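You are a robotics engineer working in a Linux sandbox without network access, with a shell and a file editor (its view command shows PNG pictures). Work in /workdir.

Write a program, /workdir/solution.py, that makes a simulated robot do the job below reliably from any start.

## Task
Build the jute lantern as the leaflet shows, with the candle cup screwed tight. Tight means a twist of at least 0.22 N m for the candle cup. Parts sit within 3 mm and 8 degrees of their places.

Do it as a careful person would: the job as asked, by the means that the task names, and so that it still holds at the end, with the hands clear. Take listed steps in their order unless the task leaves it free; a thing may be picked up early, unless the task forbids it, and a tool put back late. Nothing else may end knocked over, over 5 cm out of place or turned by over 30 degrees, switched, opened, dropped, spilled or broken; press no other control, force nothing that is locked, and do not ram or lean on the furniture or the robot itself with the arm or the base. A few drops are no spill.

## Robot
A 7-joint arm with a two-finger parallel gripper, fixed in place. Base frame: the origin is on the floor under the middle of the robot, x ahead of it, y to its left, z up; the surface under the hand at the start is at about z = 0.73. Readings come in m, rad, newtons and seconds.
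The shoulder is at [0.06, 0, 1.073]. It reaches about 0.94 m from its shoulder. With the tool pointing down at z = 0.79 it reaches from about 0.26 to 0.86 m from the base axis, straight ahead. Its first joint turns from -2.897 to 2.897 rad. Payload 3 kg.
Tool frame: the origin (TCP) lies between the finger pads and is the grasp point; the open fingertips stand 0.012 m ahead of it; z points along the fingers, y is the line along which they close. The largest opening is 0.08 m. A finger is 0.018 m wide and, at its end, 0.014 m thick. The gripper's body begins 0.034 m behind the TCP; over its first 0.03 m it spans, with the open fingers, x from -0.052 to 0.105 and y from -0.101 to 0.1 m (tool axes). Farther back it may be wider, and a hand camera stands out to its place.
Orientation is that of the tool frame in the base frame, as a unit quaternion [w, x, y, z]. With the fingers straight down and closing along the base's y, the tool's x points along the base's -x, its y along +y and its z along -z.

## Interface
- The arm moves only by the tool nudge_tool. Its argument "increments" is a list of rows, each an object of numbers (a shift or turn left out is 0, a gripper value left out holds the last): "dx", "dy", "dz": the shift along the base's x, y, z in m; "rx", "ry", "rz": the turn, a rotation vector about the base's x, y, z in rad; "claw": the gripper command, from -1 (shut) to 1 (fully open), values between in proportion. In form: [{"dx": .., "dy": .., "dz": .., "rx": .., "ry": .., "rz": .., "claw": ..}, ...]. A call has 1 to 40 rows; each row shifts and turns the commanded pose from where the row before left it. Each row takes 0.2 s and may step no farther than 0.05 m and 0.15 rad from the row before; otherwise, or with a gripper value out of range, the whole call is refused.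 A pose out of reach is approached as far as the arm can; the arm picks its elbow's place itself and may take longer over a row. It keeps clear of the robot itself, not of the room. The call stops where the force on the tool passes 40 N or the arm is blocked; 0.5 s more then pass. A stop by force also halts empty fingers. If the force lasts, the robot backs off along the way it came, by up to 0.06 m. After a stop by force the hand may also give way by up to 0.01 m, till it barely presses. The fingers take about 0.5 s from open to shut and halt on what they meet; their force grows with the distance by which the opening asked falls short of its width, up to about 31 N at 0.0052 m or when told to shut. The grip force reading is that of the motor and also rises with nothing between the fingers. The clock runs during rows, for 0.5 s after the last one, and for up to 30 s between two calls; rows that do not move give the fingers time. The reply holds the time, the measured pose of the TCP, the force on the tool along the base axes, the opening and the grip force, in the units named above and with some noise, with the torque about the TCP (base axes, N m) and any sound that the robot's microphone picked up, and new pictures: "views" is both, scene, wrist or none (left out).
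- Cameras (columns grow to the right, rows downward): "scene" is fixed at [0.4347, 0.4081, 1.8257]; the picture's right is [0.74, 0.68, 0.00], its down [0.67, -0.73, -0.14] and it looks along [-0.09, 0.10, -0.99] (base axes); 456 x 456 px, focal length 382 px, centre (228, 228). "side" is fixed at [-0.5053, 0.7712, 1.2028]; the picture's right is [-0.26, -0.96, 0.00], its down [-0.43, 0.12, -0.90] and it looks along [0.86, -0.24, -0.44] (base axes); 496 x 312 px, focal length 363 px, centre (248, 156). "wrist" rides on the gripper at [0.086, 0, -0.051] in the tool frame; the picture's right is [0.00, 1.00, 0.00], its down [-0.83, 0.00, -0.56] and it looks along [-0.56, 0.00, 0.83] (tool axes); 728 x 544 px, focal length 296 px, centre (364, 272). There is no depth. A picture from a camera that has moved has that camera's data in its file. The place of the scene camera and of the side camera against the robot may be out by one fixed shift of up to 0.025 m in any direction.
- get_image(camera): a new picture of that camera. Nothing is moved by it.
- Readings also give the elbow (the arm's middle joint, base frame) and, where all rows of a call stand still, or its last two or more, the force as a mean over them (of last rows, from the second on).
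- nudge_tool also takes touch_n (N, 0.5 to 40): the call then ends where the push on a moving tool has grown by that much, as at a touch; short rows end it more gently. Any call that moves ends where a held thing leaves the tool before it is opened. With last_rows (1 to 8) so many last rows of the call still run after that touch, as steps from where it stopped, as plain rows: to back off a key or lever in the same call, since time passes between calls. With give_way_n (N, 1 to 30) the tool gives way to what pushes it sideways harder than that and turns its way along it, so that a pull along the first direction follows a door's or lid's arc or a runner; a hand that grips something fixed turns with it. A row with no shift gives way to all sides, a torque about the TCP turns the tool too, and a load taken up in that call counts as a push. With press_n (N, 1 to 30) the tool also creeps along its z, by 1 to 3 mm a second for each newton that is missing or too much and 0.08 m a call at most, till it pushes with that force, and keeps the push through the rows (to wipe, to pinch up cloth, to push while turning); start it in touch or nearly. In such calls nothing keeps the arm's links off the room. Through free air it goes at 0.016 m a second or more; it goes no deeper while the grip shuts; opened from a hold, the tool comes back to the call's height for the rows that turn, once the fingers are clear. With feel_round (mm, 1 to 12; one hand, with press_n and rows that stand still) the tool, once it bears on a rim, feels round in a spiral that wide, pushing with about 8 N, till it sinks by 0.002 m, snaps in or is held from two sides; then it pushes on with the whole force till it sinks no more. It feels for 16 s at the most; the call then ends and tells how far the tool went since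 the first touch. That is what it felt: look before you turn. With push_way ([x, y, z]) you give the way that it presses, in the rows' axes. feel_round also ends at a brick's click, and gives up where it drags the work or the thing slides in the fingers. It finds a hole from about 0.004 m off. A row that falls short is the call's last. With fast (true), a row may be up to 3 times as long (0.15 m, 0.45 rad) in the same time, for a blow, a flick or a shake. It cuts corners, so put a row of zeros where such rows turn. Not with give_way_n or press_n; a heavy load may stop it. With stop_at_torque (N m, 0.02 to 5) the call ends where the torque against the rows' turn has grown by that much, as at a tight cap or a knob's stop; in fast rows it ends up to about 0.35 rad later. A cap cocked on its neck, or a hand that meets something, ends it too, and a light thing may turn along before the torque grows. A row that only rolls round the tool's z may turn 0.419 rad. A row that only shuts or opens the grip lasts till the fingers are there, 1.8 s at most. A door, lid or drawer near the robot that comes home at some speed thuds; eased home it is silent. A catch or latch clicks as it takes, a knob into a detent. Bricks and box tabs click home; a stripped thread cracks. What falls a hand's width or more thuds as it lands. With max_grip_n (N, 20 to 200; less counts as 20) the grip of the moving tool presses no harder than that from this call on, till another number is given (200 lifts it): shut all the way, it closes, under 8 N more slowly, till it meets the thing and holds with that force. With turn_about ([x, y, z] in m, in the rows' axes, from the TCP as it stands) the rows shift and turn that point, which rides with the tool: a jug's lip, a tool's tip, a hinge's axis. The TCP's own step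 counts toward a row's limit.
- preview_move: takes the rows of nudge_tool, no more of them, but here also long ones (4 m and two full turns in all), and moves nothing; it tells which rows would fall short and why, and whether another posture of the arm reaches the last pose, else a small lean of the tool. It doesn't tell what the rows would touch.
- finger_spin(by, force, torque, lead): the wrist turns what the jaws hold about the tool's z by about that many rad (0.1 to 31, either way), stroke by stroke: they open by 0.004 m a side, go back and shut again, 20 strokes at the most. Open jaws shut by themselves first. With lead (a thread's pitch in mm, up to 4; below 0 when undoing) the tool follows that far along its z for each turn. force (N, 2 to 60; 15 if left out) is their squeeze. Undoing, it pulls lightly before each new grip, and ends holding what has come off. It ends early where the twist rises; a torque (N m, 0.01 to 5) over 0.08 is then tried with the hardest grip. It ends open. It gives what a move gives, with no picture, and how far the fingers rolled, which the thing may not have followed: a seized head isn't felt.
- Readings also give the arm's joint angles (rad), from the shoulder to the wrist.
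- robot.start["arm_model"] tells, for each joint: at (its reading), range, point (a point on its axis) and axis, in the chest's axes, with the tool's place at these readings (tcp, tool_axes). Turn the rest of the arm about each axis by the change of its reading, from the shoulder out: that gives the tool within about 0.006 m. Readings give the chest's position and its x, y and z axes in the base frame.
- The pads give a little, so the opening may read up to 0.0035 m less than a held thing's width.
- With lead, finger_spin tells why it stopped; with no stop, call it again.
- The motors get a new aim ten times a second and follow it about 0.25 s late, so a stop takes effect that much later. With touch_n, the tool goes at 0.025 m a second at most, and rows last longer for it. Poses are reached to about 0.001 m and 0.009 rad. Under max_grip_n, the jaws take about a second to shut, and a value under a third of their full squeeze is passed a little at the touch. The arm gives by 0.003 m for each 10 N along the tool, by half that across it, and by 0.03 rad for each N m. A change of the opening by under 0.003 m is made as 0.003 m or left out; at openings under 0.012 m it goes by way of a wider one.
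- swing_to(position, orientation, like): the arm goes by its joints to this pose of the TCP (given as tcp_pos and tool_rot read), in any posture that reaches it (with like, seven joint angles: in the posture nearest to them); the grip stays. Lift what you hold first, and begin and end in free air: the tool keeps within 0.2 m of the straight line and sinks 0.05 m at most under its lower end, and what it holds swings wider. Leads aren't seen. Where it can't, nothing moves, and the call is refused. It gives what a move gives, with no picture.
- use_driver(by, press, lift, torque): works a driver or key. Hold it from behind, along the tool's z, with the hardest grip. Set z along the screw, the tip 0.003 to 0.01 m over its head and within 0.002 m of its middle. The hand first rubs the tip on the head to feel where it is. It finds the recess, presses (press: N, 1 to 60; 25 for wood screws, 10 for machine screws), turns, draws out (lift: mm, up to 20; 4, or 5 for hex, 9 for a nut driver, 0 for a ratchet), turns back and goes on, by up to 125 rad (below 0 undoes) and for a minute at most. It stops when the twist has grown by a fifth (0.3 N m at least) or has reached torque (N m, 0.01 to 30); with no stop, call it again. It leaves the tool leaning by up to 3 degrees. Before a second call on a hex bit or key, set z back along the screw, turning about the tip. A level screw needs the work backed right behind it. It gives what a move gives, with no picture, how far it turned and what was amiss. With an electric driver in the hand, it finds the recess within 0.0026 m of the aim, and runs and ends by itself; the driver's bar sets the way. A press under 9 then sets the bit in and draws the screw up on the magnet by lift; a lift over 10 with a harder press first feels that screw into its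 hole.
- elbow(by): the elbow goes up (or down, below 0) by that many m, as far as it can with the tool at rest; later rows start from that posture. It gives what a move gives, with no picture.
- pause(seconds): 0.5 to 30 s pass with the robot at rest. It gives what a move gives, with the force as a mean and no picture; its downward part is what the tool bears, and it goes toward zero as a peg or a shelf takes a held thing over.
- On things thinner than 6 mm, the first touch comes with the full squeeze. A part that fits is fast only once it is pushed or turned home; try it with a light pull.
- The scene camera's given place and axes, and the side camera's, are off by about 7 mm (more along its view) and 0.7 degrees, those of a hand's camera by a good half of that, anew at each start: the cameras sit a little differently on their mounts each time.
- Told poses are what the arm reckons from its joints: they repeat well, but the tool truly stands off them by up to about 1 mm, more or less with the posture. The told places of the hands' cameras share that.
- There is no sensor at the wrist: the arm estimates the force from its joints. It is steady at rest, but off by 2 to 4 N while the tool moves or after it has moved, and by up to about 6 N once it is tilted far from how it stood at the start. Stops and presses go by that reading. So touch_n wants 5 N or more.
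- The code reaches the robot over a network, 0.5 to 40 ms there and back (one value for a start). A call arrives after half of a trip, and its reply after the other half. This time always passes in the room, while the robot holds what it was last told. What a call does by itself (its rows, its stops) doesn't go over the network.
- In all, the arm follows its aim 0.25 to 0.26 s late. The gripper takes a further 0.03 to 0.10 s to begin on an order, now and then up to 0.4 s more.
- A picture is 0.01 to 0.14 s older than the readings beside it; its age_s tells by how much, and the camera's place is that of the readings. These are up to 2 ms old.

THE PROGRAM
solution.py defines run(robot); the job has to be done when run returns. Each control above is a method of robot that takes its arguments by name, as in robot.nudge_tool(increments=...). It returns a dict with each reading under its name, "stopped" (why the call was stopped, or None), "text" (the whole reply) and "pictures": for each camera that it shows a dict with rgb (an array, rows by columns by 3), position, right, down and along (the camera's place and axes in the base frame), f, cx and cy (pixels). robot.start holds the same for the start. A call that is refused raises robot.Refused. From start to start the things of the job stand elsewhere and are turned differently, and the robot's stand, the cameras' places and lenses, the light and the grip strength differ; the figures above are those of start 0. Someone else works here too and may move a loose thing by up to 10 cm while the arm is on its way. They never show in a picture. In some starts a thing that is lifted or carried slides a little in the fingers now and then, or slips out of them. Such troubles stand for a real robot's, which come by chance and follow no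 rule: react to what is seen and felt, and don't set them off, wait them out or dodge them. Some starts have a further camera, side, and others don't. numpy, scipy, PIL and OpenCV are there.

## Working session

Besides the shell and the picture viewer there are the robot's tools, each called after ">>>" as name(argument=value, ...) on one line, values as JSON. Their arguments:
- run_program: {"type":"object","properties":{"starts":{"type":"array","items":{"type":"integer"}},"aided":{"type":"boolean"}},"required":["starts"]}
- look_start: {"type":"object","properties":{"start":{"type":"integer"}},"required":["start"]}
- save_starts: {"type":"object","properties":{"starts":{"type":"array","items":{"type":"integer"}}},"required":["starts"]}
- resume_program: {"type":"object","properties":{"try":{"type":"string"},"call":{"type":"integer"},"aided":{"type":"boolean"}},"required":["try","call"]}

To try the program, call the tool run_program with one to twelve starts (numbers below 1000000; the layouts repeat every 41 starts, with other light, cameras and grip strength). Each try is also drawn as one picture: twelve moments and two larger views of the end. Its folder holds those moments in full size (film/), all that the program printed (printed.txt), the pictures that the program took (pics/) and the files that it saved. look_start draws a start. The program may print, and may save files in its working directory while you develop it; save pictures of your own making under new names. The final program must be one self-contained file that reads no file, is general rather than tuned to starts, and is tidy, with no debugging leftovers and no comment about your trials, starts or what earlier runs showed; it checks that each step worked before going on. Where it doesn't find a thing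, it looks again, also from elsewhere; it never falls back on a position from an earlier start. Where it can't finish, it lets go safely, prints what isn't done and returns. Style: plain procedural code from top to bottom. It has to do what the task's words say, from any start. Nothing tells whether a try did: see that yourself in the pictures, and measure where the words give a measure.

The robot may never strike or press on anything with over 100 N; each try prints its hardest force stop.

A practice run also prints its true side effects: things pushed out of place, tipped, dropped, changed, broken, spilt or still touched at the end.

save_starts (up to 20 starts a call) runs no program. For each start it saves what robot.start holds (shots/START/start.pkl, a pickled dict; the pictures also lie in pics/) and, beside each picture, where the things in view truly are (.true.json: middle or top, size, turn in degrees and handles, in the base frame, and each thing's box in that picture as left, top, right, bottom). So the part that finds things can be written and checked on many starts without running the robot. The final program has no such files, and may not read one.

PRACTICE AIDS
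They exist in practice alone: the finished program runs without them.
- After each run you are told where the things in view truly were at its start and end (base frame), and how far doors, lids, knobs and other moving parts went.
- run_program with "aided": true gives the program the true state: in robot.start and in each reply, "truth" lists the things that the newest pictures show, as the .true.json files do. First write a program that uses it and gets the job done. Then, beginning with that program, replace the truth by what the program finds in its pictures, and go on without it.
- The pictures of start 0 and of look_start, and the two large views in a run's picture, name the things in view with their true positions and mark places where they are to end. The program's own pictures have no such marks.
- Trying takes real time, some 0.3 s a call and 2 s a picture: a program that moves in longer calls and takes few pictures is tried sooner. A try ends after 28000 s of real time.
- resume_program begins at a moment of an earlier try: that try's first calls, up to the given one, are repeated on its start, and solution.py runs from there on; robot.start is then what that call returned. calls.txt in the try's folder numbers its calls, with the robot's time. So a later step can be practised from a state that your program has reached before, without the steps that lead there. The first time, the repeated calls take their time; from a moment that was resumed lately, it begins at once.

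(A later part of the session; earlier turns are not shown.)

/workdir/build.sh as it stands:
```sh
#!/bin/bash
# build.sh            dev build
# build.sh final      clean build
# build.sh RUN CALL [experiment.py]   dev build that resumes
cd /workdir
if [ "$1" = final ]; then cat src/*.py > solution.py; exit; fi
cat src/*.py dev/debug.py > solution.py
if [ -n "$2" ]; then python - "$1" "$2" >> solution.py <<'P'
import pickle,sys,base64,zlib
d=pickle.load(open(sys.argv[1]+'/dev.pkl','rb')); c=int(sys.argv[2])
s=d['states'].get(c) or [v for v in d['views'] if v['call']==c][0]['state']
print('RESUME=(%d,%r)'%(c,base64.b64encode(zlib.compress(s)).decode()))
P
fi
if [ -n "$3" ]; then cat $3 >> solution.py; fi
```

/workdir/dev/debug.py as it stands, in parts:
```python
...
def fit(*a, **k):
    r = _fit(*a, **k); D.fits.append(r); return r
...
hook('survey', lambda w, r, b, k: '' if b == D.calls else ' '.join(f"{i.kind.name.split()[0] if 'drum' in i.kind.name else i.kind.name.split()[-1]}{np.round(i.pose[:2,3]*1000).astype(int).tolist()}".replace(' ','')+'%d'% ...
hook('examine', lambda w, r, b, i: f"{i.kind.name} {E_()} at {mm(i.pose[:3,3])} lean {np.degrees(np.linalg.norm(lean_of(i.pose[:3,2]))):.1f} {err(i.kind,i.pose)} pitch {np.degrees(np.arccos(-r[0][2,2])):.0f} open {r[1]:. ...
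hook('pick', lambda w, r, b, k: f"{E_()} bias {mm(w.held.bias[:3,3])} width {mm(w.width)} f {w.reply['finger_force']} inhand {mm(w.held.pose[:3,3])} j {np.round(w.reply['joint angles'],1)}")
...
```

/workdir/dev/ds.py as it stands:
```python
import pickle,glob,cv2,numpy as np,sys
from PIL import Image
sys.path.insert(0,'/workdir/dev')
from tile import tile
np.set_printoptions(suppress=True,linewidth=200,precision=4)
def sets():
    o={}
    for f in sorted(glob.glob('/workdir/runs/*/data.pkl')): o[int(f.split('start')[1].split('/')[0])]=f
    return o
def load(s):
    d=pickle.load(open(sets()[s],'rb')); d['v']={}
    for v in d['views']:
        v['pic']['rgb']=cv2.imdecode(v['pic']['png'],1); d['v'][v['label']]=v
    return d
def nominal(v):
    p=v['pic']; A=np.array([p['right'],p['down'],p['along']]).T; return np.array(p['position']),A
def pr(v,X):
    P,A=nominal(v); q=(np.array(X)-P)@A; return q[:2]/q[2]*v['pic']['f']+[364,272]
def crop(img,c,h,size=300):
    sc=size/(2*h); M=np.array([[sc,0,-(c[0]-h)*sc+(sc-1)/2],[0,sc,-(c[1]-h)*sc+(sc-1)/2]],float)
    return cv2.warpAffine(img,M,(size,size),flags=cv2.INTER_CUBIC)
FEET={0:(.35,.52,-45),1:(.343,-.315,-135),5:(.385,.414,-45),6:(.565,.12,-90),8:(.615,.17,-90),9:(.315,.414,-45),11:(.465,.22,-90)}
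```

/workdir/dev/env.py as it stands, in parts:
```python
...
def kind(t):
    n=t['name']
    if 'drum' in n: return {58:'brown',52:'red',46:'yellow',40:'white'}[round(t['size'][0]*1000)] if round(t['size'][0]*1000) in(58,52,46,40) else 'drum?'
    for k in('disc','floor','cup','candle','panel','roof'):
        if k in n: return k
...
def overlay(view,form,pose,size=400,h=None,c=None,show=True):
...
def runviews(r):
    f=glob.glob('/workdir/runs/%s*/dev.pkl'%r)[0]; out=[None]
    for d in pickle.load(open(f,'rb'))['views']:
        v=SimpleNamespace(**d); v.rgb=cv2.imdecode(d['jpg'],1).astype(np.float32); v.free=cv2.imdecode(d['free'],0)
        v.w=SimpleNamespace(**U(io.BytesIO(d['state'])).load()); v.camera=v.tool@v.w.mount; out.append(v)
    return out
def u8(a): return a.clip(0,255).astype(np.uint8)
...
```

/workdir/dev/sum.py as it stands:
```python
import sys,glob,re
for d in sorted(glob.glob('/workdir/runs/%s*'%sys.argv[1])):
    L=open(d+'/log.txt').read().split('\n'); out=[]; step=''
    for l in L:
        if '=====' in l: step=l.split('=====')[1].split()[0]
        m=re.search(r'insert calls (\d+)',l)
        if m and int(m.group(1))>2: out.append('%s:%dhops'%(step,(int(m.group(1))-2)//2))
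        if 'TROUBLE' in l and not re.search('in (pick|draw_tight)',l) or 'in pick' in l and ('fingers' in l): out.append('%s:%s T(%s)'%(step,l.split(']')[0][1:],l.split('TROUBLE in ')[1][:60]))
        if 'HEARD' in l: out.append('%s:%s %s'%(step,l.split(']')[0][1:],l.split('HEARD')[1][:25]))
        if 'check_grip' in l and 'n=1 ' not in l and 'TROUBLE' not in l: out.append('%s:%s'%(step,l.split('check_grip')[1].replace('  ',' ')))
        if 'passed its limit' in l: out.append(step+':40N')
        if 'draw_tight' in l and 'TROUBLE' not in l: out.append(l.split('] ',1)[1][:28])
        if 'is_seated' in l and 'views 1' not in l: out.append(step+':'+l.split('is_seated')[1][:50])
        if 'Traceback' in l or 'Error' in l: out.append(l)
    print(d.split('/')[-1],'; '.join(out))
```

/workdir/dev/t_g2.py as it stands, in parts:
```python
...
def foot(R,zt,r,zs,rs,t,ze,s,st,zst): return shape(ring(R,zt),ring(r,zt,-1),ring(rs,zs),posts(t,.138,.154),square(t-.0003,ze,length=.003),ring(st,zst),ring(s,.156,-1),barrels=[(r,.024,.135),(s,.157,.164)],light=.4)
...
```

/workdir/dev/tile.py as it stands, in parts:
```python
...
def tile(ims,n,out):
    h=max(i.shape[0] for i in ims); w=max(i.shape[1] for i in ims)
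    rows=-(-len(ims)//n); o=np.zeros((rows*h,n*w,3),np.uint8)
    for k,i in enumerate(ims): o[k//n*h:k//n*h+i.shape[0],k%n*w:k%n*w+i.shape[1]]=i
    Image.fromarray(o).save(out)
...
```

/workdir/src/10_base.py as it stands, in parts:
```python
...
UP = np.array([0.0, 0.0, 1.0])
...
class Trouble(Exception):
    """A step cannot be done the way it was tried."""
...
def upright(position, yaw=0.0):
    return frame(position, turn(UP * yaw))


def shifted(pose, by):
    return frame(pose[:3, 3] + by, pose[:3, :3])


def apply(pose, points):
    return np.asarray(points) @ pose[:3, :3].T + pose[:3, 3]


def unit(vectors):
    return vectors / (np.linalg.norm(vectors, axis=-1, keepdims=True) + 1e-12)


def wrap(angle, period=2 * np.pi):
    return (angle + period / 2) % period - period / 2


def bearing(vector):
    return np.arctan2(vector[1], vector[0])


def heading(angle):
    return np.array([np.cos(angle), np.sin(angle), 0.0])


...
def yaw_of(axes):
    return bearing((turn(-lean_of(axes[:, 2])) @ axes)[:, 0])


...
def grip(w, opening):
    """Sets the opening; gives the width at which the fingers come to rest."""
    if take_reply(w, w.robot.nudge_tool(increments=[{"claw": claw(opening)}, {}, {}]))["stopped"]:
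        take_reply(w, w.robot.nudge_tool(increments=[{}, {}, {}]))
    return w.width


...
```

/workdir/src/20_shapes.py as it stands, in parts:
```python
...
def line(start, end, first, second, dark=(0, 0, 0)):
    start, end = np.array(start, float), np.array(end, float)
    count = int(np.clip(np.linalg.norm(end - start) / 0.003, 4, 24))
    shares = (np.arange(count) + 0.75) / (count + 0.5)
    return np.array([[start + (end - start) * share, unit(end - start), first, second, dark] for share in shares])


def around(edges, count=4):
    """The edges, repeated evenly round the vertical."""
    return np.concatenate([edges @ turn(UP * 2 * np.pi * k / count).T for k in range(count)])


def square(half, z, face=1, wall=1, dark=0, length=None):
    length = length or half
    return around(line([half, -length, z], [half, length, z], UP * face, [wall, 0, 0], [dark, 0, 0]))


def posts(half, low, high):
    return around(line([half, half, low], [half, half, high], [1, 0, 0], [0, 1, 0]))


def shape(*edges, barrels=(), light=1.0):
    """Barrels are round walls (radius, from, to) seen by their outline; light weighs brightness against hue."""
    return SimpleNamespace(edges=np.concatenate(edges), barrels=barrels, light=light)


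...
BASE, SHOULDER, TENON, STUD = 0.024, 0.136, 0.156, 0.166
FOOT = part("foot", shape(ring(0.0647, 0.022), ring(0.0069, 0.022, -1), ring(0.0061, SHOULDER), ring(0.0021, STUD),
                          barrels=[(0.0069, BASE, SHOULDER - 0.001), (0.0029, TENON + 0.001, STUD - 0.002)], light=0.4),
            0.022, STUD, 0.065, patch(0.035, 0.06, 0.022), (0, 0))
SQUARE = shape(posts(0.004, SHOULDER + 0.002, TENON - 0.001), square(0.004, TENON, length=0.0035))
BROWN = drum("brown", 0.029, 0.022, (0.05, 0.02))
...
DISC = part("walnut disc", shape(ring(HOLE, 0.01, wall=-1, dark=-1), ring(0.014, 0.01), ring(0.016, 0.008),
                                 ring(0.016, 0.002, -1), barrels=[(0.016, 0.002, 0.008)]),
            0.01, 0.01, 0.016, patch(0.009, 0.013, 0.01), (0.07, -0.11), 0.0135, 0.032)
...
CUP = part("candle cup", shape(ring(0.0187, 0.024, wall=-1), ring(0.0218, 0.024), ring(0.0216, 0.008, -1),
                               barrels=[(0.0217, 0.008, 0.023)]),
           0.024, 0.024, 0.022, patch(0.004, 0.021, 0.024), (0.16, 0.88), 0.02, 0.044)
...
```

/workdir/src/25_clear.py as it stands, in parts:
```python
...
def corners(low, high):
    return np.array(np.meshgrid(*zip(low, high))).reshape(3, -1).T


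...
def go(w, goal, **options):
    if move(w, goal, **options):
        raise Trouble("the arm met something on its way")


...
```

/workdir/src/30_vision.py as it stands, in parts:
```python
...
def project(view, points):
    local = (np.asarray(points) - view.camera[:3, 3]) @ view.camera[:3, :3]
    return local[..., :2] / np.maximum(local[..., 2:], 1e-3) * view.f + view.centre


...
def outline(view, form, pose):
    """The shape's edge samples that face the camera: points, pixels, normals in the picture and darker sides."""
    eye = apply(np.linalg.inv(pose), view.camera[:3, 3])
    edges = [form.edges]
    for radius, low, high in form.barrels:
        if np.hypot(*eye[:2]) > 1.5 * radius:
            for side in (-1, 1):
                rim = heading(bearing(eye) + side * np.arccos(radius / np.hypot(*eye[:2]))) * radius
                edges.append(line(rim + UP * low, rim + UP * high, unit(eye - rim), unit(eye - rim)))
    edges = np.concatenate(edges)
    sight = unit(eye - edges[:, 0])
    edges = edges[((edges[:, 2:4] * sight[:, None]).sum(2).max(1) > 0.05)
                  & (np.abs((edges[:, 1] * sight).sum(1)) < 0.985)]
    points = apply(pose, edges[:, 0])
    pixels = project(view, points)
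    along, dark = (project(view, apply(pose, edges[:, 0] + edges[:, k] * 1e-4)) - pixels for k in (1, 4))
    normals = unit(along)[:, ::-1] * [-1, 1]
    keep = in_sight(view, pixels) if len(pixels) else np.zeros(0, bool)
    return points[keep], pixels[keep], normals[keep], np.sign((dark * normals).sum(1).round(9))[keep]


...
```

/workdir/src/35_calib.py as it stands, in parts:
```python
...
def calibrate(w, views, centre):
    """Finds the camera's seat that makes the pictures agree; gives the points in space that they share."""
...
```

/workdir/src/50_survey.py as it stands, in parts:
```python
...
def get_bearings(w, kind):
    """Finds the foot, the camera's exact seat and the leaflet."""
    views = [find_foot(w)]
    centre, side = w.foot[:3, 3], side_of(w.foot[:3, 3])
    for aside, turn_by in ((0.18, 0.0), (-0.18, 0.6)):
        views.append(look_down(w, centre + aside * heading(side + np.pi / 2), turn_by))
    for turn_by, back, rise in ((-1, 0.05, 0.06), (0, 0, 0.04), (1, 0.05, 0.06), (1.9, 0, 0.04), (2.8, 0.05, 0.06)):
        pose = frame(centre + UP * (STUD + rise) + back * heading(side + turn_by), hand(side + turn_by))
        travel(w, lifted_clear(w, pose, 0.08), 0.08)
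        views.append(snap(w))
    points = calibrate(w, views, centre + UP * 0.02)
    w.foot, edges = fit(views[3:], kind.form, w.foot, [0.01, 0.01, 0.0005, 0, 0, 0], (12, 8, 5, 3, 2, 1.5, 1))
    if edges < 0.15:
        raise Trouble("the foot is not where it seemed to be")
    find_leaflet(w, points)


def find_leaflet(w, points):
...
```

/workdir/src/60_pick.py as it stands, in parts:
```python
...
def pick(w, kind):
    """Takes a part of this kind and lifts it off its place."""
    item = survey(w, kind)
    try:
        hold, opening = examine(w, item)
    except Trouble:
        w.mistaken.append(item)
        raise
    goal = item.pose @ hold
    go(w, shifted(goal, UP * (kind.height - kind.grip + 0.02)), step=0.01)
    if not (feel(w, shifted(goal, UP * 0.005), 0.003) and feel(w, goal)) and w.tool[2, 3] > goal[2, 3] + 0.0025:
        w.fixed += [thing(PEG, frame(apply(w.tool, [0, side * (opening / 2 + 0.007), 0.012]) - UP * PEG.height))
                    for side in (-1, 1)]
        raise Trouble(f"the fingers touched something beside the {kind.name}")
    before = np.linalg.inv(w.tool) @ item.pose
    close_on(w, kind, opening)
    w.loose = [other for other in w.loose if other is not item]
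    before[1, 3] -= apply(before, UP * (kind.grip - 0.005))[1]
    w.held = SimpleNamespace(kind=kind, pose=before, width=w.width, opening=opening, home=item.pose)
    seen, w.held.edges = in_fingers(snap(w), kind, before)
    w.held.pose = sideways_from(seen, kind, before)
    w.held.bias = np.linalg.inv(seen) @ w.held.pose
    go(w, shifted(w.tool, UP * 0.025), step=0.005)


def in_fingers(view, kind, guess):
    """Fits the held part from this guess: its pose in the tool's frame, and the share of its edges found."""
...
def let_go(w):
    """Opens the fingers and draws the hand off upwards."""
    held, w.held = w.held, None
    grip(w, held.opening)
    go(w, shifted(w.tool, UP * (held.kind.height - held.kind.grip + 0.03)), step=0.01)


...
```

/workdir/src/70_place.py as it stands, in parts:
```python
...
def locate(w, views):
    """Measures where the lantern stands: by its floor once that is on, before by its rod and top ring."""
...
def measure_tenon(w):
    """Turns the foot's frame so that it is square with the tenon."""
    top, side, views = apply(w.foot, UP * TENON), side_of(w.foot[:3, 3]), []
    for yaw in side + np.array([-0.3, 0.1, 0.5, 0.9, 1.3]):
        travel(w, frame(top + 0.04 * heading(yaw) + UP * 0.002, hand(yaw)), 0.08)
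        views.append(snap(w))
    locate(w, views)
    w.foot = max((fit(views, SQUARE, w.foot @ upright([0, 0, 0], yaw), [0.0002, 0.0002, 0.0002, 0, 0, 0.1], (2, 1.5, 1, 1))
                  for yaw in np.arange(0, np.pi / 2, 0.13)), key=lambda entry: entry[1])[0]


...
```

```bash
cd /workdir && grep -B3 -A1 "thud" runs/030_start6/log.txt | cut -c1-175; grep -h "examine walnut" runs/030_start6/log.txt | cut -c1-100; echo; grep -A7 "===== 9" runs/030_start6/log.txt | cut -c1-150 | sed -n 2,8p;  echo; grep -h "measure_tenon" runs/030*/log.txt | cut -d' ' -f4-| tr '\n' ';'; echo; for s in 0 6 10; do grep -A9 "===== 16" runs/030_start$s/log.txt | grep "check_grip\|locate\|insert\|is_seated\|examine" | cut -c1-140; done; grep -B4 -A2 "passed its" runs/030_start4/log.txt | cut -c1-170
```

```text
[113 v30] ===== 4 walnut disc
[119 v32] examine walnut disc e=0.65 at [430.9, 469.7, 738.6] lean 0.0 err [-1.1, -0.3, 0.6] yaw 0.0 pitch 0 open 0.048 wrist 0.1 room 17.700000762939453
[125 v33] pick e=0.74 bias [-0.0, -0.2, -0.8] width 30.8 f 24.2 inhand [0.1, 1.9, 13.1] j [ 0.7  0.6  0.2  2.  -0.2  0.5 -0.8]
[126 v33] HEARD thud
[126 v33]   stop stopped in row 7: the held thing left the tool; the commande [0.4311, 0.4689, 0.9253] [-1.3, -1.3, -1.3] 0.0
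--
[206 v53] ===== 6 walnut disc
[212 v55] examine walnut disc e=0.55 at [436.9, 544.3, 738.7] lean 0.0 err [-1.1, 0.3, 0.7] yaw -0.0 pitch 0 open 0.048 wrist 0.1 room 20.0
[218 v56] pick e=0.78 bias [-0.1, 0.3, -0.3] width 30.8 f 24.0 inhand [0.2, 2.0, 14.0] j [ 0.8  0.8  0.2  1.7 -0.3  0.7 -0.7]
[219 v56] HEARD thud
[219 v56]   stop stopped in row 6: the held thing left the tool; the commande [0.4368, 0.5443, 0.9018] [-1.5, -1.9, 0.4] 0.0
[64 v20] examine walnut disc e=0.65 at [490.3, 469.7, 739.2] lean 0.0 err [-0.7, 1.7, 1.2] yaw -0.0 
[119 v32] examine walnut disc e=0.65 at [430.9, 469.7, 738.6] lean 0.0 err [-1.1, -0.3, 0.6] yaw 0.0
[158 v43] examine walnut disc e=0.66 at [431.3, 470.9, 739.1] lean 0.0 err [-1.7, -0.1, 1.1] yaw 0.0
[212 v55] examine walnut disc e=0.55 at [436.9, 544.3, 738.7] lean 0.0 err [-1.1, 0.3, 0.7] yaw -0.0
[250 v66] examine walnut disc e=0.62 at [435.4, 543.3, 739.0] lean 0.0 err [-1.6, -0.7, 1.0] yaw -0.

[342 v89] examine candle cup e=0.74 at [551.1, -79.2, 739.3] lean 0.0 err [0.1, 1.8, 1.3] yaw 0.0 pitch 0 open 0.060 wrist -0.6 room 6.099999904632568
[348 v90] pick e=0.84 bias [-0.8, 0.1, 1.1] width 43.7 f 24.3 inhand [-0.6, 1.9, 19.6] j [-0.2  0.4  0.   2.4 -0.   0.3 -0.1]
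[354 v92] check_grip e=0.76 n=1 slide [-0.2, 0.1, 0.6] twist [0.1 0.2 0. ] err [-2.2, 0.3, 1.8] yaw 0.0
[354 v92] locate e=0.79 top [563.3, 121.6, 885.8] moved [-0.1, -0.3, -0.4] yaw 87.9 lean [ 0.09 -0.34]
[358 v92]   stop  [0.5652, 0.1202, 0.9167] [-2.9, 0.5, 1.3] 0.0435
[360 v92]   stop  [0.5635, 0.1206, 0.9171] [-2.4, 0.3, 1.4] 0.0435
[362 v92]   stop  [0.5654, 0.119, 0.9158] [-1.7, 0.4, 0.6] 0.0435

yaw 48.0 true -45.0;yaw 3.9 true -90.0;yaw 0.2 true -90.0;yaw 87.9 true -90.0;yaw 87.9 true -90.0;yaw 43.4 true -45.0;
[462 v115] examine roof e=0.56 at [549.7, 112.4, 737.8] lean 3.6 err [-0.2, 0.3, 0.8] yaw 0.3 pitch 0 open 0.036 wrist 0.1 room 20.0
[474 v118] check_grip e=0.68 n=31 slide [-0.5, 0.0, 6.4] twist [-0.1 -0.3 -0.1] err [0.5, 0.0, 1.2] yaw 0.1
[474 v118] locate e=0.67 top [349.2, 518.7, 886.0] moved [0.2, -0.2, 0.4] yaw 35.4 lean [-0.27 -0.23]
[478 v118] insert calls 2 off [0.9, 0.5, 2.0] F [1.0, 1.6, 4.5]
[482 v119] is_seated True roof views 1 like 0.99 e=0.68 off [0.6, 0.8, -0.7] err [-1.1, -0.9, 1.5] yaw 0.4 t=910 real=1359
[625 v153] examine roof e=0.59 at [519.3, -280.8, 738.1] lean 0.0 err [0.3, 1.2, 0.1] yaw -1.0 pitch 0 open 0.036 wrist 0.1 room 20.0
[637 v156] check_grip e=0.60 n=1 slide [0.2, -0.1, -0.2] twist [-0.2  0.1 -0.3] err [-0.9, 1.6, 0.2] yaw 0.4
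[637 v156] locate e=0.54 top [561.6, 118.5, 885.3] moved [-0.9, -2.2, -0.5] yaw 78.2 lean [-0.02 -0.26]
[641 v156] insert calls 2 off [0.3, -0.2, 2.8] F [0.3, -0.7, 0.4]
[645 v157] is_seated True roof views 1 like 0.95 e=0.58 off [-0.2, -0.2, 0.3] err [-0.8, 1.6, 0.8] yaw 0.2 t=1212 real=1549
[455 v115] examine roof e=0.45 at [387.8, -115.6, 738.7] lean 0.0 err [-0.2, -0.6, 0.7] yaw 0.4 pitch 0 open 0.036 wrist -0.0 room 20.0
[467 v118] check_grip e=0.57 n=1 slide [-0.1, 0.0, 0.1] twist [-0.  -0.2 -0.1] err [0.2, -1.0, -0.2] yaw 0.2
[467 v118] locate e=0.64 top [515.3, 219.3, 885.9] moved [0.1, 0.8, -0.1] yaw -5.3 lean [-0.03 -0.03]
[471 v118] insert calls 2 off [1.1, 0.1, 2.4] F [0.7, 1.4, 2.0]
[475 v119] is_seated True roof views 1 like 1.00 e=0.55 off [1.0, 0.3, -0.1] err [-0.8, -0.6, 0.4] yaw -0.3 t=864 real=1325
[442 v109] pick e=0.76 bias [-0.4, 0.0, -0.1] width 5.0 f 40.9 inhand [-0.6, -0.4, 75.3] j [-0.   0.4 -0.1  2.3  0.1  0.5 -1.7]
[448 v111] check_grip e=0.80 n=1 slide [0.5, -0.1, -0.4] twist [-0.2 -0.2 -0.1] err [-0.4, -0.5, -0.9] yaw 0.1
[448 v111] locate e=0.68 top [514.4, 169.6, 885.1] moved [0.1, -0.2, -0.1] yaw -10.1 lean [-0.16 -0.05]
[452 v111] insert calls 2 off [-0.3, 0.2, 2.0] F [-2.0, -0.1, 5.4]
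[453 v111]   stop stopped in row 1: the force on the tool passed its limit at  [0.5063, 0.1277, 0.9475] [-1.4, -0.1, 6.5] 0.0232
[457 v112] is_seated True panel views 1 like 0.94 e=0.63 off [-0.3, 0.3, 0.4] err [0.8, -0.7, -1.3] yaw -0.1 t=853 real=1395
[457 v112] ===== 16 roof
```

```bash
cd /workdir && for r in runs/02[0267]_* runs/030*; do echo -n "$(basename $r) "; grep -h "get_bearings" $r/log.txt | sed 's/.*mount/mount/; s/depth.*//' | tr '\n' ' '; grep -h "\] pick" $r/log.txt | sed 's/.*inhand \[//; s/\].*//' | awk -F, '{s+=$2;n++} END{if(n)printf "y %.1f ", s/n}'; grep -h "\] examine" $r/log.txt | sed 's/.*err \[//; s/\].*//' | awk -F, '{s+=$1*$1+$2*$2;z+=$3;n++} END{if(n)printf "xy %.1f z %.1f", sqrt(s/n), z/n}'; echo; done; cat > /tmp/a.py <<'E'
exec(open('/workdir/dev/env.py').read())
V=runviews('030_start6'); print([v.by for v in V[1:10]]); tile([cv2.resize(u8(v.rgb),(300,224),interpolation=cv2.INTER_AREA) for v in V[1:9]],4,'v/a.png')
E
python /tmp/a.py
```

```text
020_start1 mount [-5.3, 1.3, 5.8]  y 0.0 xy 0.2 z -0.1
022_start1 y -0.2 xy 0.6 z 0.1
026_start0 mount [-2.6, 1.1, -9.9]  xy 0.4 z -0.6
026_start2 mount [4.1, -3.4, -1.4]  y -0.1 xy 0.8 z -1.0
026_start3 mount [-2.4, -3.7, 5.1]  y 0.3 xy 0.4 z -0.5
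026_start7 mount [-0.8, 1.3, -9.8]  y -0.2 xy 0.6 z -0.1
027_start0 mount [-2.5, 1.1, -10.0]  xy 0.4 z -0.6
027_start3 mount [-2.0, -3.4, 4.6]  y 0.4 xy 0.7 z 0.2
027_start4 mount [2.7, -2.6, 2.0]  y 0.0 xy 0.5 z -0.2
027_start5 mount [-0.3, -5.7, -3.8]  y -0.1 xy 0.6 z 0.4
030_start0 mount [-2.4, 1.2, -10.3]  y 0.1 xy 0.6 z 0.3
030_start10 mount [4.7, -2.6, 9.5]  y -0.2 xy 1.0 z 0.7
030_start4 mount [2.8, -2.7, 2.3]  y 0.1 xy 0.5 z -0.2
030_start6 mount [3.5, -2.3, -10.7]  y 1.6 xy 1.6 z 0.8
030_start8 mount [-2.8, -0.2, 3.0]  y 0.1 xy 0.7 z -0.4
030_start9 mount [3.0, -1.0, -0.0]  y -0.0 xy 1.0 z -0.9
['look_down', 'look_down', 'look_down', 'get_bearings', 'get_bearings', 'get_bearings', 'get_bearings', 'get_bearings', 'look_down']
```

View /workdir/v/a.png

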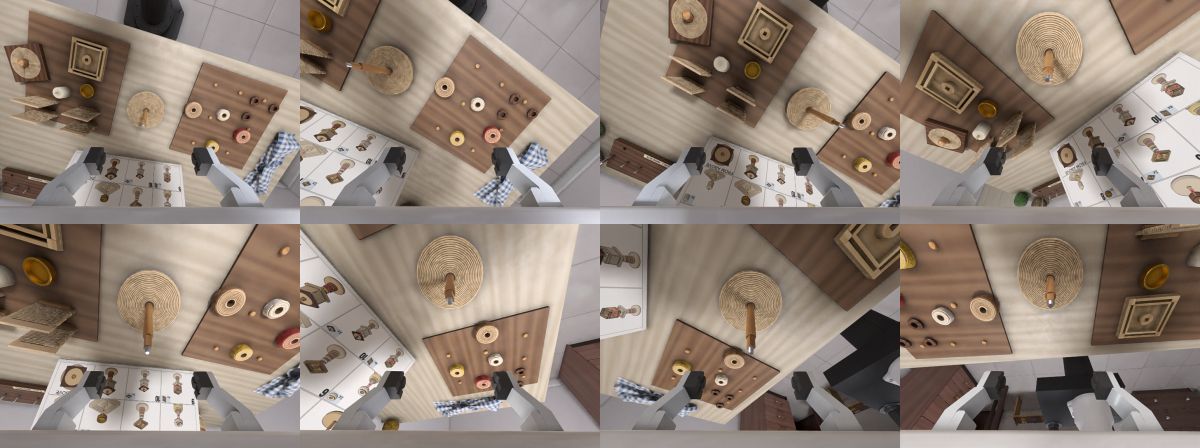

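```bash
cd /workdir && cat > /tmp/a.py <<'E'
exec(open('/workdir/dev/env.py').read())
from multiprocessing import Pool
def evaluate(V,mount):
    ys=[];es=[]
    for i,v in enumerate(V):
        if v and v.by=='pick' and v.w.held.kind in (DISC,) or v and v.by=='pick' and v.w.held.kind is CUP:
            v.camera=v.tool@mount; g=v.w.held.pose.copy(); s,e=in_fingers(v,v.w.held.kind,g); s,e=in_fingers(v,v.w.held.kind,s); ys.append(apply(s,UP*v.w.held.kind.face)[1]*1000)
            a,b=V[i-2],V[i-1]; a.camera=a.tool@mount; b.camera=b.tool@mount; k=v.w.held.kind
            p,e=fit([a,b],k.form,v.w.held.home,[.003,.003,.003,.05,.05,0],(6,4,3,2,1.5,1,1)); c=apply(p,UP*k.height/2)
            t=min(b.truth,key=lambda t:np.linalg.norm(np.array(t['centre'])-c)); es.append(b.tool[:3,:3].T@(c-t['centre'])*1000)
    return 'y %.1f err %s'%(np.mean(ys),np.mean(es,0).round(1))
def same(k,o): return k is o
def one(r):
    V=runviews(r)
    for v in V[1:]:
        if v.by=='pick': pass
    m0=V[9].w.mount; out=[r[4:],ev(V,m0)]
    w=SimpleNamespace(mount=m0.copy()); vs=V[1:9]
    for v in vs: v.camera=v.tool@m0
    calibrate(w,vs,V[9].w.foot[:3,3]+UP*.02); out.append('| again '+ev(V,w.mount))
    for v in vs: v.camera=v.tool@m0
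    fit(vs[3:],FOOT.form,V[9].w.foot,[.003,.003,.0005,0,0,0],(5,3,2,1.5,1,1),mount_slack=[.002]*3+[.004]*3); m=np.linalg.inv(vs[3].tool)@vs[3].camera
    out.append('| rod '+ev(V,m)); return ' '.join(out)
import inspect
src=open('/tmp/a.py').read(); src=src[src.index('def evaluate'):src.index('def same')].replace("v.w.held.kind in (DISC,)","v.w.held.kind is DISC").replace('def evaluate','def ev'); exec(src)
with Pool(2) as p: print('\n'.join(p.map(one,['030_start6','030_start9','030_start10','030_start0','030_start8','026_start2','027_start3','027_start5'])))
E
python /tmp/a.py
```

```text
start6 y 2.0 err [-0.2  1.5 -1. ] | again y 1.9 err [-0.1  1.4 -0.6] | rod y 0.1 err [ 0.1 -0.4 -0.4]
start9 y 0.1 err [0.2 0.5 0.8] | again y 0.2 err [0.2 0.6 0.8] | rod y 0.1 err [0.7 0.5 0.1]
start10 y -0.3 err [-0.1 -0.9 -0.7] | again y -0.3 err [-0.1 -1.  -0.4] | rod y 0.0 err [ 0.1 -0.7 -1. ]
start0 y 0.2 err [-0.   0.2 -0.2] | again y 0.2 err [ 0.   0.2 -0.3] | rod y 0.0 err [ 0.2  0.1 -0.4]
start8 y 0.1 err [-0.7  0.6  0.3] | again y 0.1 err [-0.7  0.5  0.5] | rod y 0.1 err [-0.5  0.5  0.1]
start2 y 0.1 err [0.6 0.1 0.8] | again y 0.1 err [0.6 0.1 0.6] | rod y -0.0 err [ 0.7 -0.   0.5]
start3 y 0.4 err [ 0.3  0.5 -0.5] | again y 0.4 err [ 0.3  0.4 -0.4] | rod y 0.1 err [ 0.2  0.1 -0.5]
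start5 y -0.2 err [ 0.  -0.2 -0.4] | again y -0.3 err [ 0.  -0.3 -0.2] | rod y 0.0 err [ 0.2 -0.  -0.6]
```

```bash
cd /workdir && python - <<'E'
def sub(f,a,b):
    s=open(f).read(); assert s.count(a)==1,(f,a,s.count(a)); open(f,'w').write(s.replace(a,b))
sub('src/50_survey.py','''        raise Trouble("the foot is not where it seemed to be")
''','''        raise Trouble("the foot is not where it seemed to be")
    w.foot, _ = fit(views[3:], kind.form, w.foot, [0.003, 0.003, 0.0005, 0, 0, 0], (5, 3, 2, 1.5, 1, 1), [0.002] * 3 + [0.004] * 3)
    w.mount = np.linalg.inv(views[3].tool) @ views[3].camera
''')
sub('src/60_pick.py','''    held, w.held = w.held, None
    grip(w, held.opening)
    go(w, shifted(w.tool, UP * (held.kind.height - held.kind.grip + 0.03)), step=0.01)''','''    kind, w.held = w.held.kind, None
    grip(w, kind.width + 0.007)
    go(w, shifted(w.tool, UP * (kind.height - kind.grip + 0.03)), step=0.01)''')
sub('src/60_pick.py','width=w.width, opening=opening, home','width=w.width, home')
sub('dev/debug.py','np.arccos(-r[0][2,2])','np.arccos(min(1,-r[0][2,2]))')
sub('dev/sum.py',"> 2:","> 3:") if False else None
E
sed -i 's/int(m.group(1))>2/int(m.group(1))>3/' dev/sum.py
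cat > /tmp/a.py <<'E'
exec(open('/workdir/dev/env.py').read())
ims=[]
for r,y in (('030_start10',0),('030_start0',45)):
    V=runviews(r); T=[v for v in V[1:] if v.by=='measure_tenon']; F=[v for v in V[1:] if v.by=='examine' and len(v.w.built)==7][0].w.foot
    for v in T: ims.append(overlay(v,SQUARE,upright(F[:3,3],np.radians(y)),230,h=50,c=project(v,apply(F,UP*.15))))
tile(ims,5,'v/a.png')
E
python /tmp/a.py
```

```text
(no output)
```

View /workdir/v/a.png

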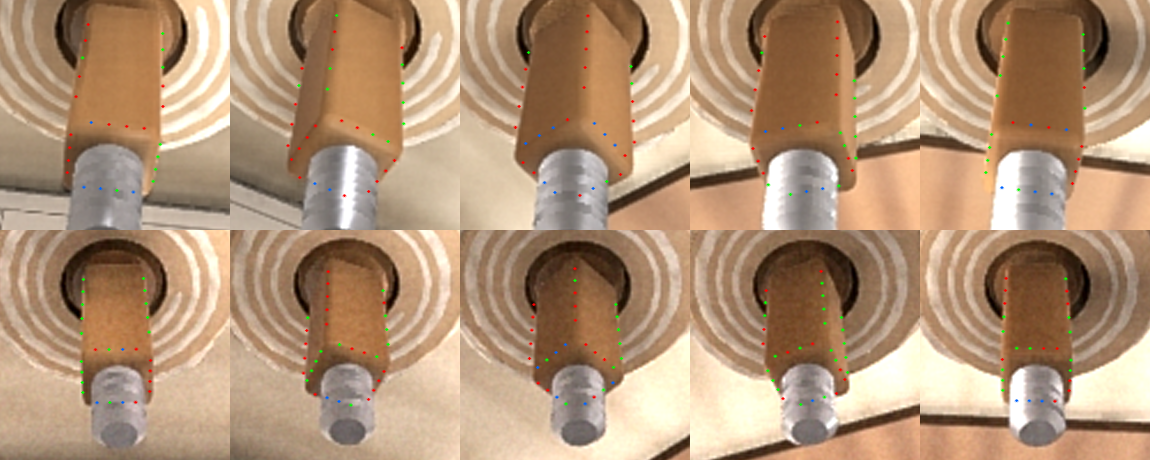

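```bash
cd /workdir && cat > /tmp/a.py <<'E'
exec(open('/workdir/dev/env.py').read())
from multiprocessing import Pool
R=[('021',None),('026_start2',45),('026_start7',45),('027_start3',45),('027_start5',45),('030_start0',45),('030_start4',0),('030_start6',0),('030_start8',0),('030_start9',45),('030_start10',0)][1:]
def rounded(r,half=.004,lo=SHOULDER+.002,hi=TENON-.001):
    # outline only, for one eye
    def f(view,pose):
        eye=apply(np.linalg.inv(pose),view.camera[:3,3]); out=[]
        for side in (-1,1):
            n=heading(bearing(eye)+side*np.arccos(.005/np.hypot(*eye[:2]))); p=np.sign(n)*(half-r)+n*r
            out.append(line(p+UP*lo,p+UP*hi,unit(eye-p),unit(eye-p)))
        return np.concatenate(out)
    return f
_o=outline
def outline(view,form,pose):
    if hasattr(form,'f'): form=SimpleNamespace(edges=np.concatenate([form.f(view,pose)]+form.extra),barrels=(),light=1)
    return _o(view,form,pose)
base=around(line([.004,-.003,SHOULDER],[.004,.003,SHOULDER],[1,0,0],[1,0,0]))
F={'old':SQUARE,'p37':shape(posts(.0037,SHOULDER+.002,TENON-.001)),'p37b':shape(posts(.0037,SHOULDER+.002,TENON-.001),base),'p37t':shape(posts(.0037,SHOULDER+.002,TENON-.001),square(.0037,TENON,length=.003))}
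for r in (.0006,.001,.0014):
    F['r%d'%(r*1e4)]=SimpleNamespace(f=rounded(r),extra=[],light=1); F['r%db'%(r*1e4)]=SimpleNamespace(f=rounded(r),extra=[base],light=1)
def one(a):
    r,y=a; V=runviews(r); T=[v for v in V[1:] if v.by=='measure_tenon'][:5]; w=T[0].w; vs=V[4:9]
    for v in vs: v.camera=v.tool@w.mount
    fit(vs,FOOT.form,V[9].w.foot,[.003,.003,.0005,0,0,0],(5,3,2,1.5,1,1),mount_slack=[.002]*3+[.004]*3); m=np.linalg.inv(vs[0].tool)@vs[0].camera
    for v in T: v.camera=v.tool@m
    locate(w,T); out=[]
    for n,f in F.items():
        p,e=max((fit(T,f,w.foot@upright([0,0,0],yaw),[.0002,.0002,.0002,0,0,.1],(2,1.5,1,1)) for yaw in np.arange(0,np.pi/2,.13)),key=lambda e:e[1])
        out.append([np.degrees(wrap(yaw_of(p[:3,:3])-np.radians(y),np.pi/2)),e])
    return out
with Pool(2) as p: O=np.array(p.map(one,R))
for k,n in enumerate(F): print(n.ljust(5),O[:,k,0].round(1),'e %.2f'%O[:,k,1].mean())
E
python /tmp/a.py
```

```text
old   [-1.1 -1.5 -0.4 -3.1  3.4  0.1 -2.7 -1.7 -1.  -0.2] e 0.40
p37   [-0.8 -4.6  3.2  3.   1.8  4.8 -1.  -8.7  7.2  5.8] e 0.43
p37b  [-1.5 -5.1 -0.1  1.1  1.7  4.1 -2.1 -5.7  4.6 -4.9] e 0.47
p37t  [ -2.8  -2.6 -11.7   4.8   3.    3.6  -2.6  -9.3  -2.   -1.3] e 0.31
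r5    [-0.4 -1.  -1.7 -2.6 -0.4  0.1 -2.4 -0.6  1.4  1.6] e 0.71
r5b   [-0.3 -0.5 -1.7 -2.1 -0.1  0.3 -2.1 -2.   1.2  1.4] e 0.66
r10   [-1.1 -1.1 -8.5 -3.6 -0.7 -7.3 -2.6 -4.2  1.3  1.4] e 0.61
r10b  [-2.5 -1.9 -3.  -1.6  0.9  2.7 -3.2 -3.4  1.8  0.9] e 0.59
r14   [ 6.3 -0.9  7.3  7.4 -6.2 -7.8 -4.6 -9.3  2.8 -4.9] e 0.49
r14b  [-1.  -2.1  7.9 -1.1  0.4 -7.9  1.7  1.2  2.1 -2.8] e 0.50
```

```bash
cd /workdir && python - <<'E'
s=open('/tmp/a.py').read(); a=s.index("F={'old'"); b=s.index('def one')
s=s[:a]+'''F={}
top=square(.0039,TENON,length=.003)
for r,h in ((.0003,.004),(.0005,.004),(.0007,.004),(.0005,.0039),(.0008,.0041)):
    F['%d_%d'%(r*1e4+.5,h*1e4+.5)]=SimpleNamespace(f=rounded(r,h),extra=[],light=1)
F['5b']=SimpleNamespace(f=rounded(.0005),extra=[base[::2]],light=1)
F['5lo']=SimpleNamespace(f=rounded(.0005),extra=[],light=.4)
F['5hi']=SimpleNamespace(f=rounded(.0005,lo=SHOULDER+.008),extra=[],light=1)
'''+s[b:]
open('/tmp/a.py','w').write(s)
E
python /tmp/a.py
```

```text
3_40  [-0.4 -0.1 -0.7 -3.6 -0.6 -0.1 -2.5 -0.6 -0.6  1.3] e 0.70
5_40  [-0.4 -0.2 -1.3 -3.9 -0.6  0.1 -2.4 -0.8  1.4  1.5] e 0.72
7_40  [-0.7 -1.1 -2.2 -2.5  1.1  1.6 -2.5 -1.9  0.9  1.2] e 0.70
5_39  [-2.4  0.2 -9.  -4.   0.1 -8.1 -2.8 -5.2  2.2  1.8] e 0.62
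8_41  [-0.4  0.1 -3.4 -3.9 -0.1 -0.5 -2.  -1.2 -0.3  0.1] e 0.72
5b    [-0.3 -0.3 -1.6 -3.3 -0.5  0.1 -2.4 -1.4  1.2  1.4] e 0.68
5lo   [-1.9  0.1 -3.3 -2.4 -0.2 -0.1 -3.  -0.3 -1.4  1.5] e 0.67
5hi   [ 0.8 -0.8 -2.7 -3.2  0.2 -0.2 -2.3  0.3  1.1  1.1] e 0.75
```

```bash
cd /workdir && python - <<'E'
def sub(f,a,b):
    s=open(f).read(); assert s.count(a)==1,(f,a,s.count(a)); open(f,'w').write(s.replace(a,b))
f='src/20_shapes.py'
sub(f,'''def posts(half, low, high):
    return around(line([half, half, low], [half, half, high], [1, 0, 0], [0, 1, 0]))


''','')
sub(f,'''def shape(*edges, barrels=(), light=1.0):
    """Barrels are round walls (radius, from, to) seen by their outline; light weighs brightness against hue."""
    return SimpleNamespace(edges=np.concatenate(edges), barrels=barrels, light=light)''','''def shape(*edges, barrels=(), core=0.0, light=1.0):
    """Barrels are round walls (radius, from, to) seen by their outline; with a core they are a square's corners.

    light weighs brightness against hue.
    """
    return SimpleNamespace(edges=np.concatenate([np.zeros((0, 5, 3)), *edges]), barrels=barrels, core=core, light=light)''')
sub(f,'''SQUARE = shape(posts(0.004, SHOULDER + 0.002, TENON - 0.001), square(0.004, TENON, length=0.0035))''','''SQUARE = shape(barrels=[(0.0003, SHOULDER + 0.002, TENON - 0.001)], core=0.0037)''')
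f='src/30_vision.py'
sub(f,'''                rim = heading(bearing(eye) + side * np.arccos(radius / np.hypot(*eye[:2]))) * radius
''','''                out = heading(bearing(eye) + side * np.arccos((radius + form.core) / np.hypot(*eye[:2])))
                rim = out * radius + np.sign(out) * form.core
''')
sub('src/70_place.py','np.array([-0.3, 0.1, 0.5, 0.9, 1.3])','np.arange(8) * np.pi / 16 - 0.2')
E
./build.sh; python -c "import solution"; rm -f log.txt
```

```text
(no output)
```

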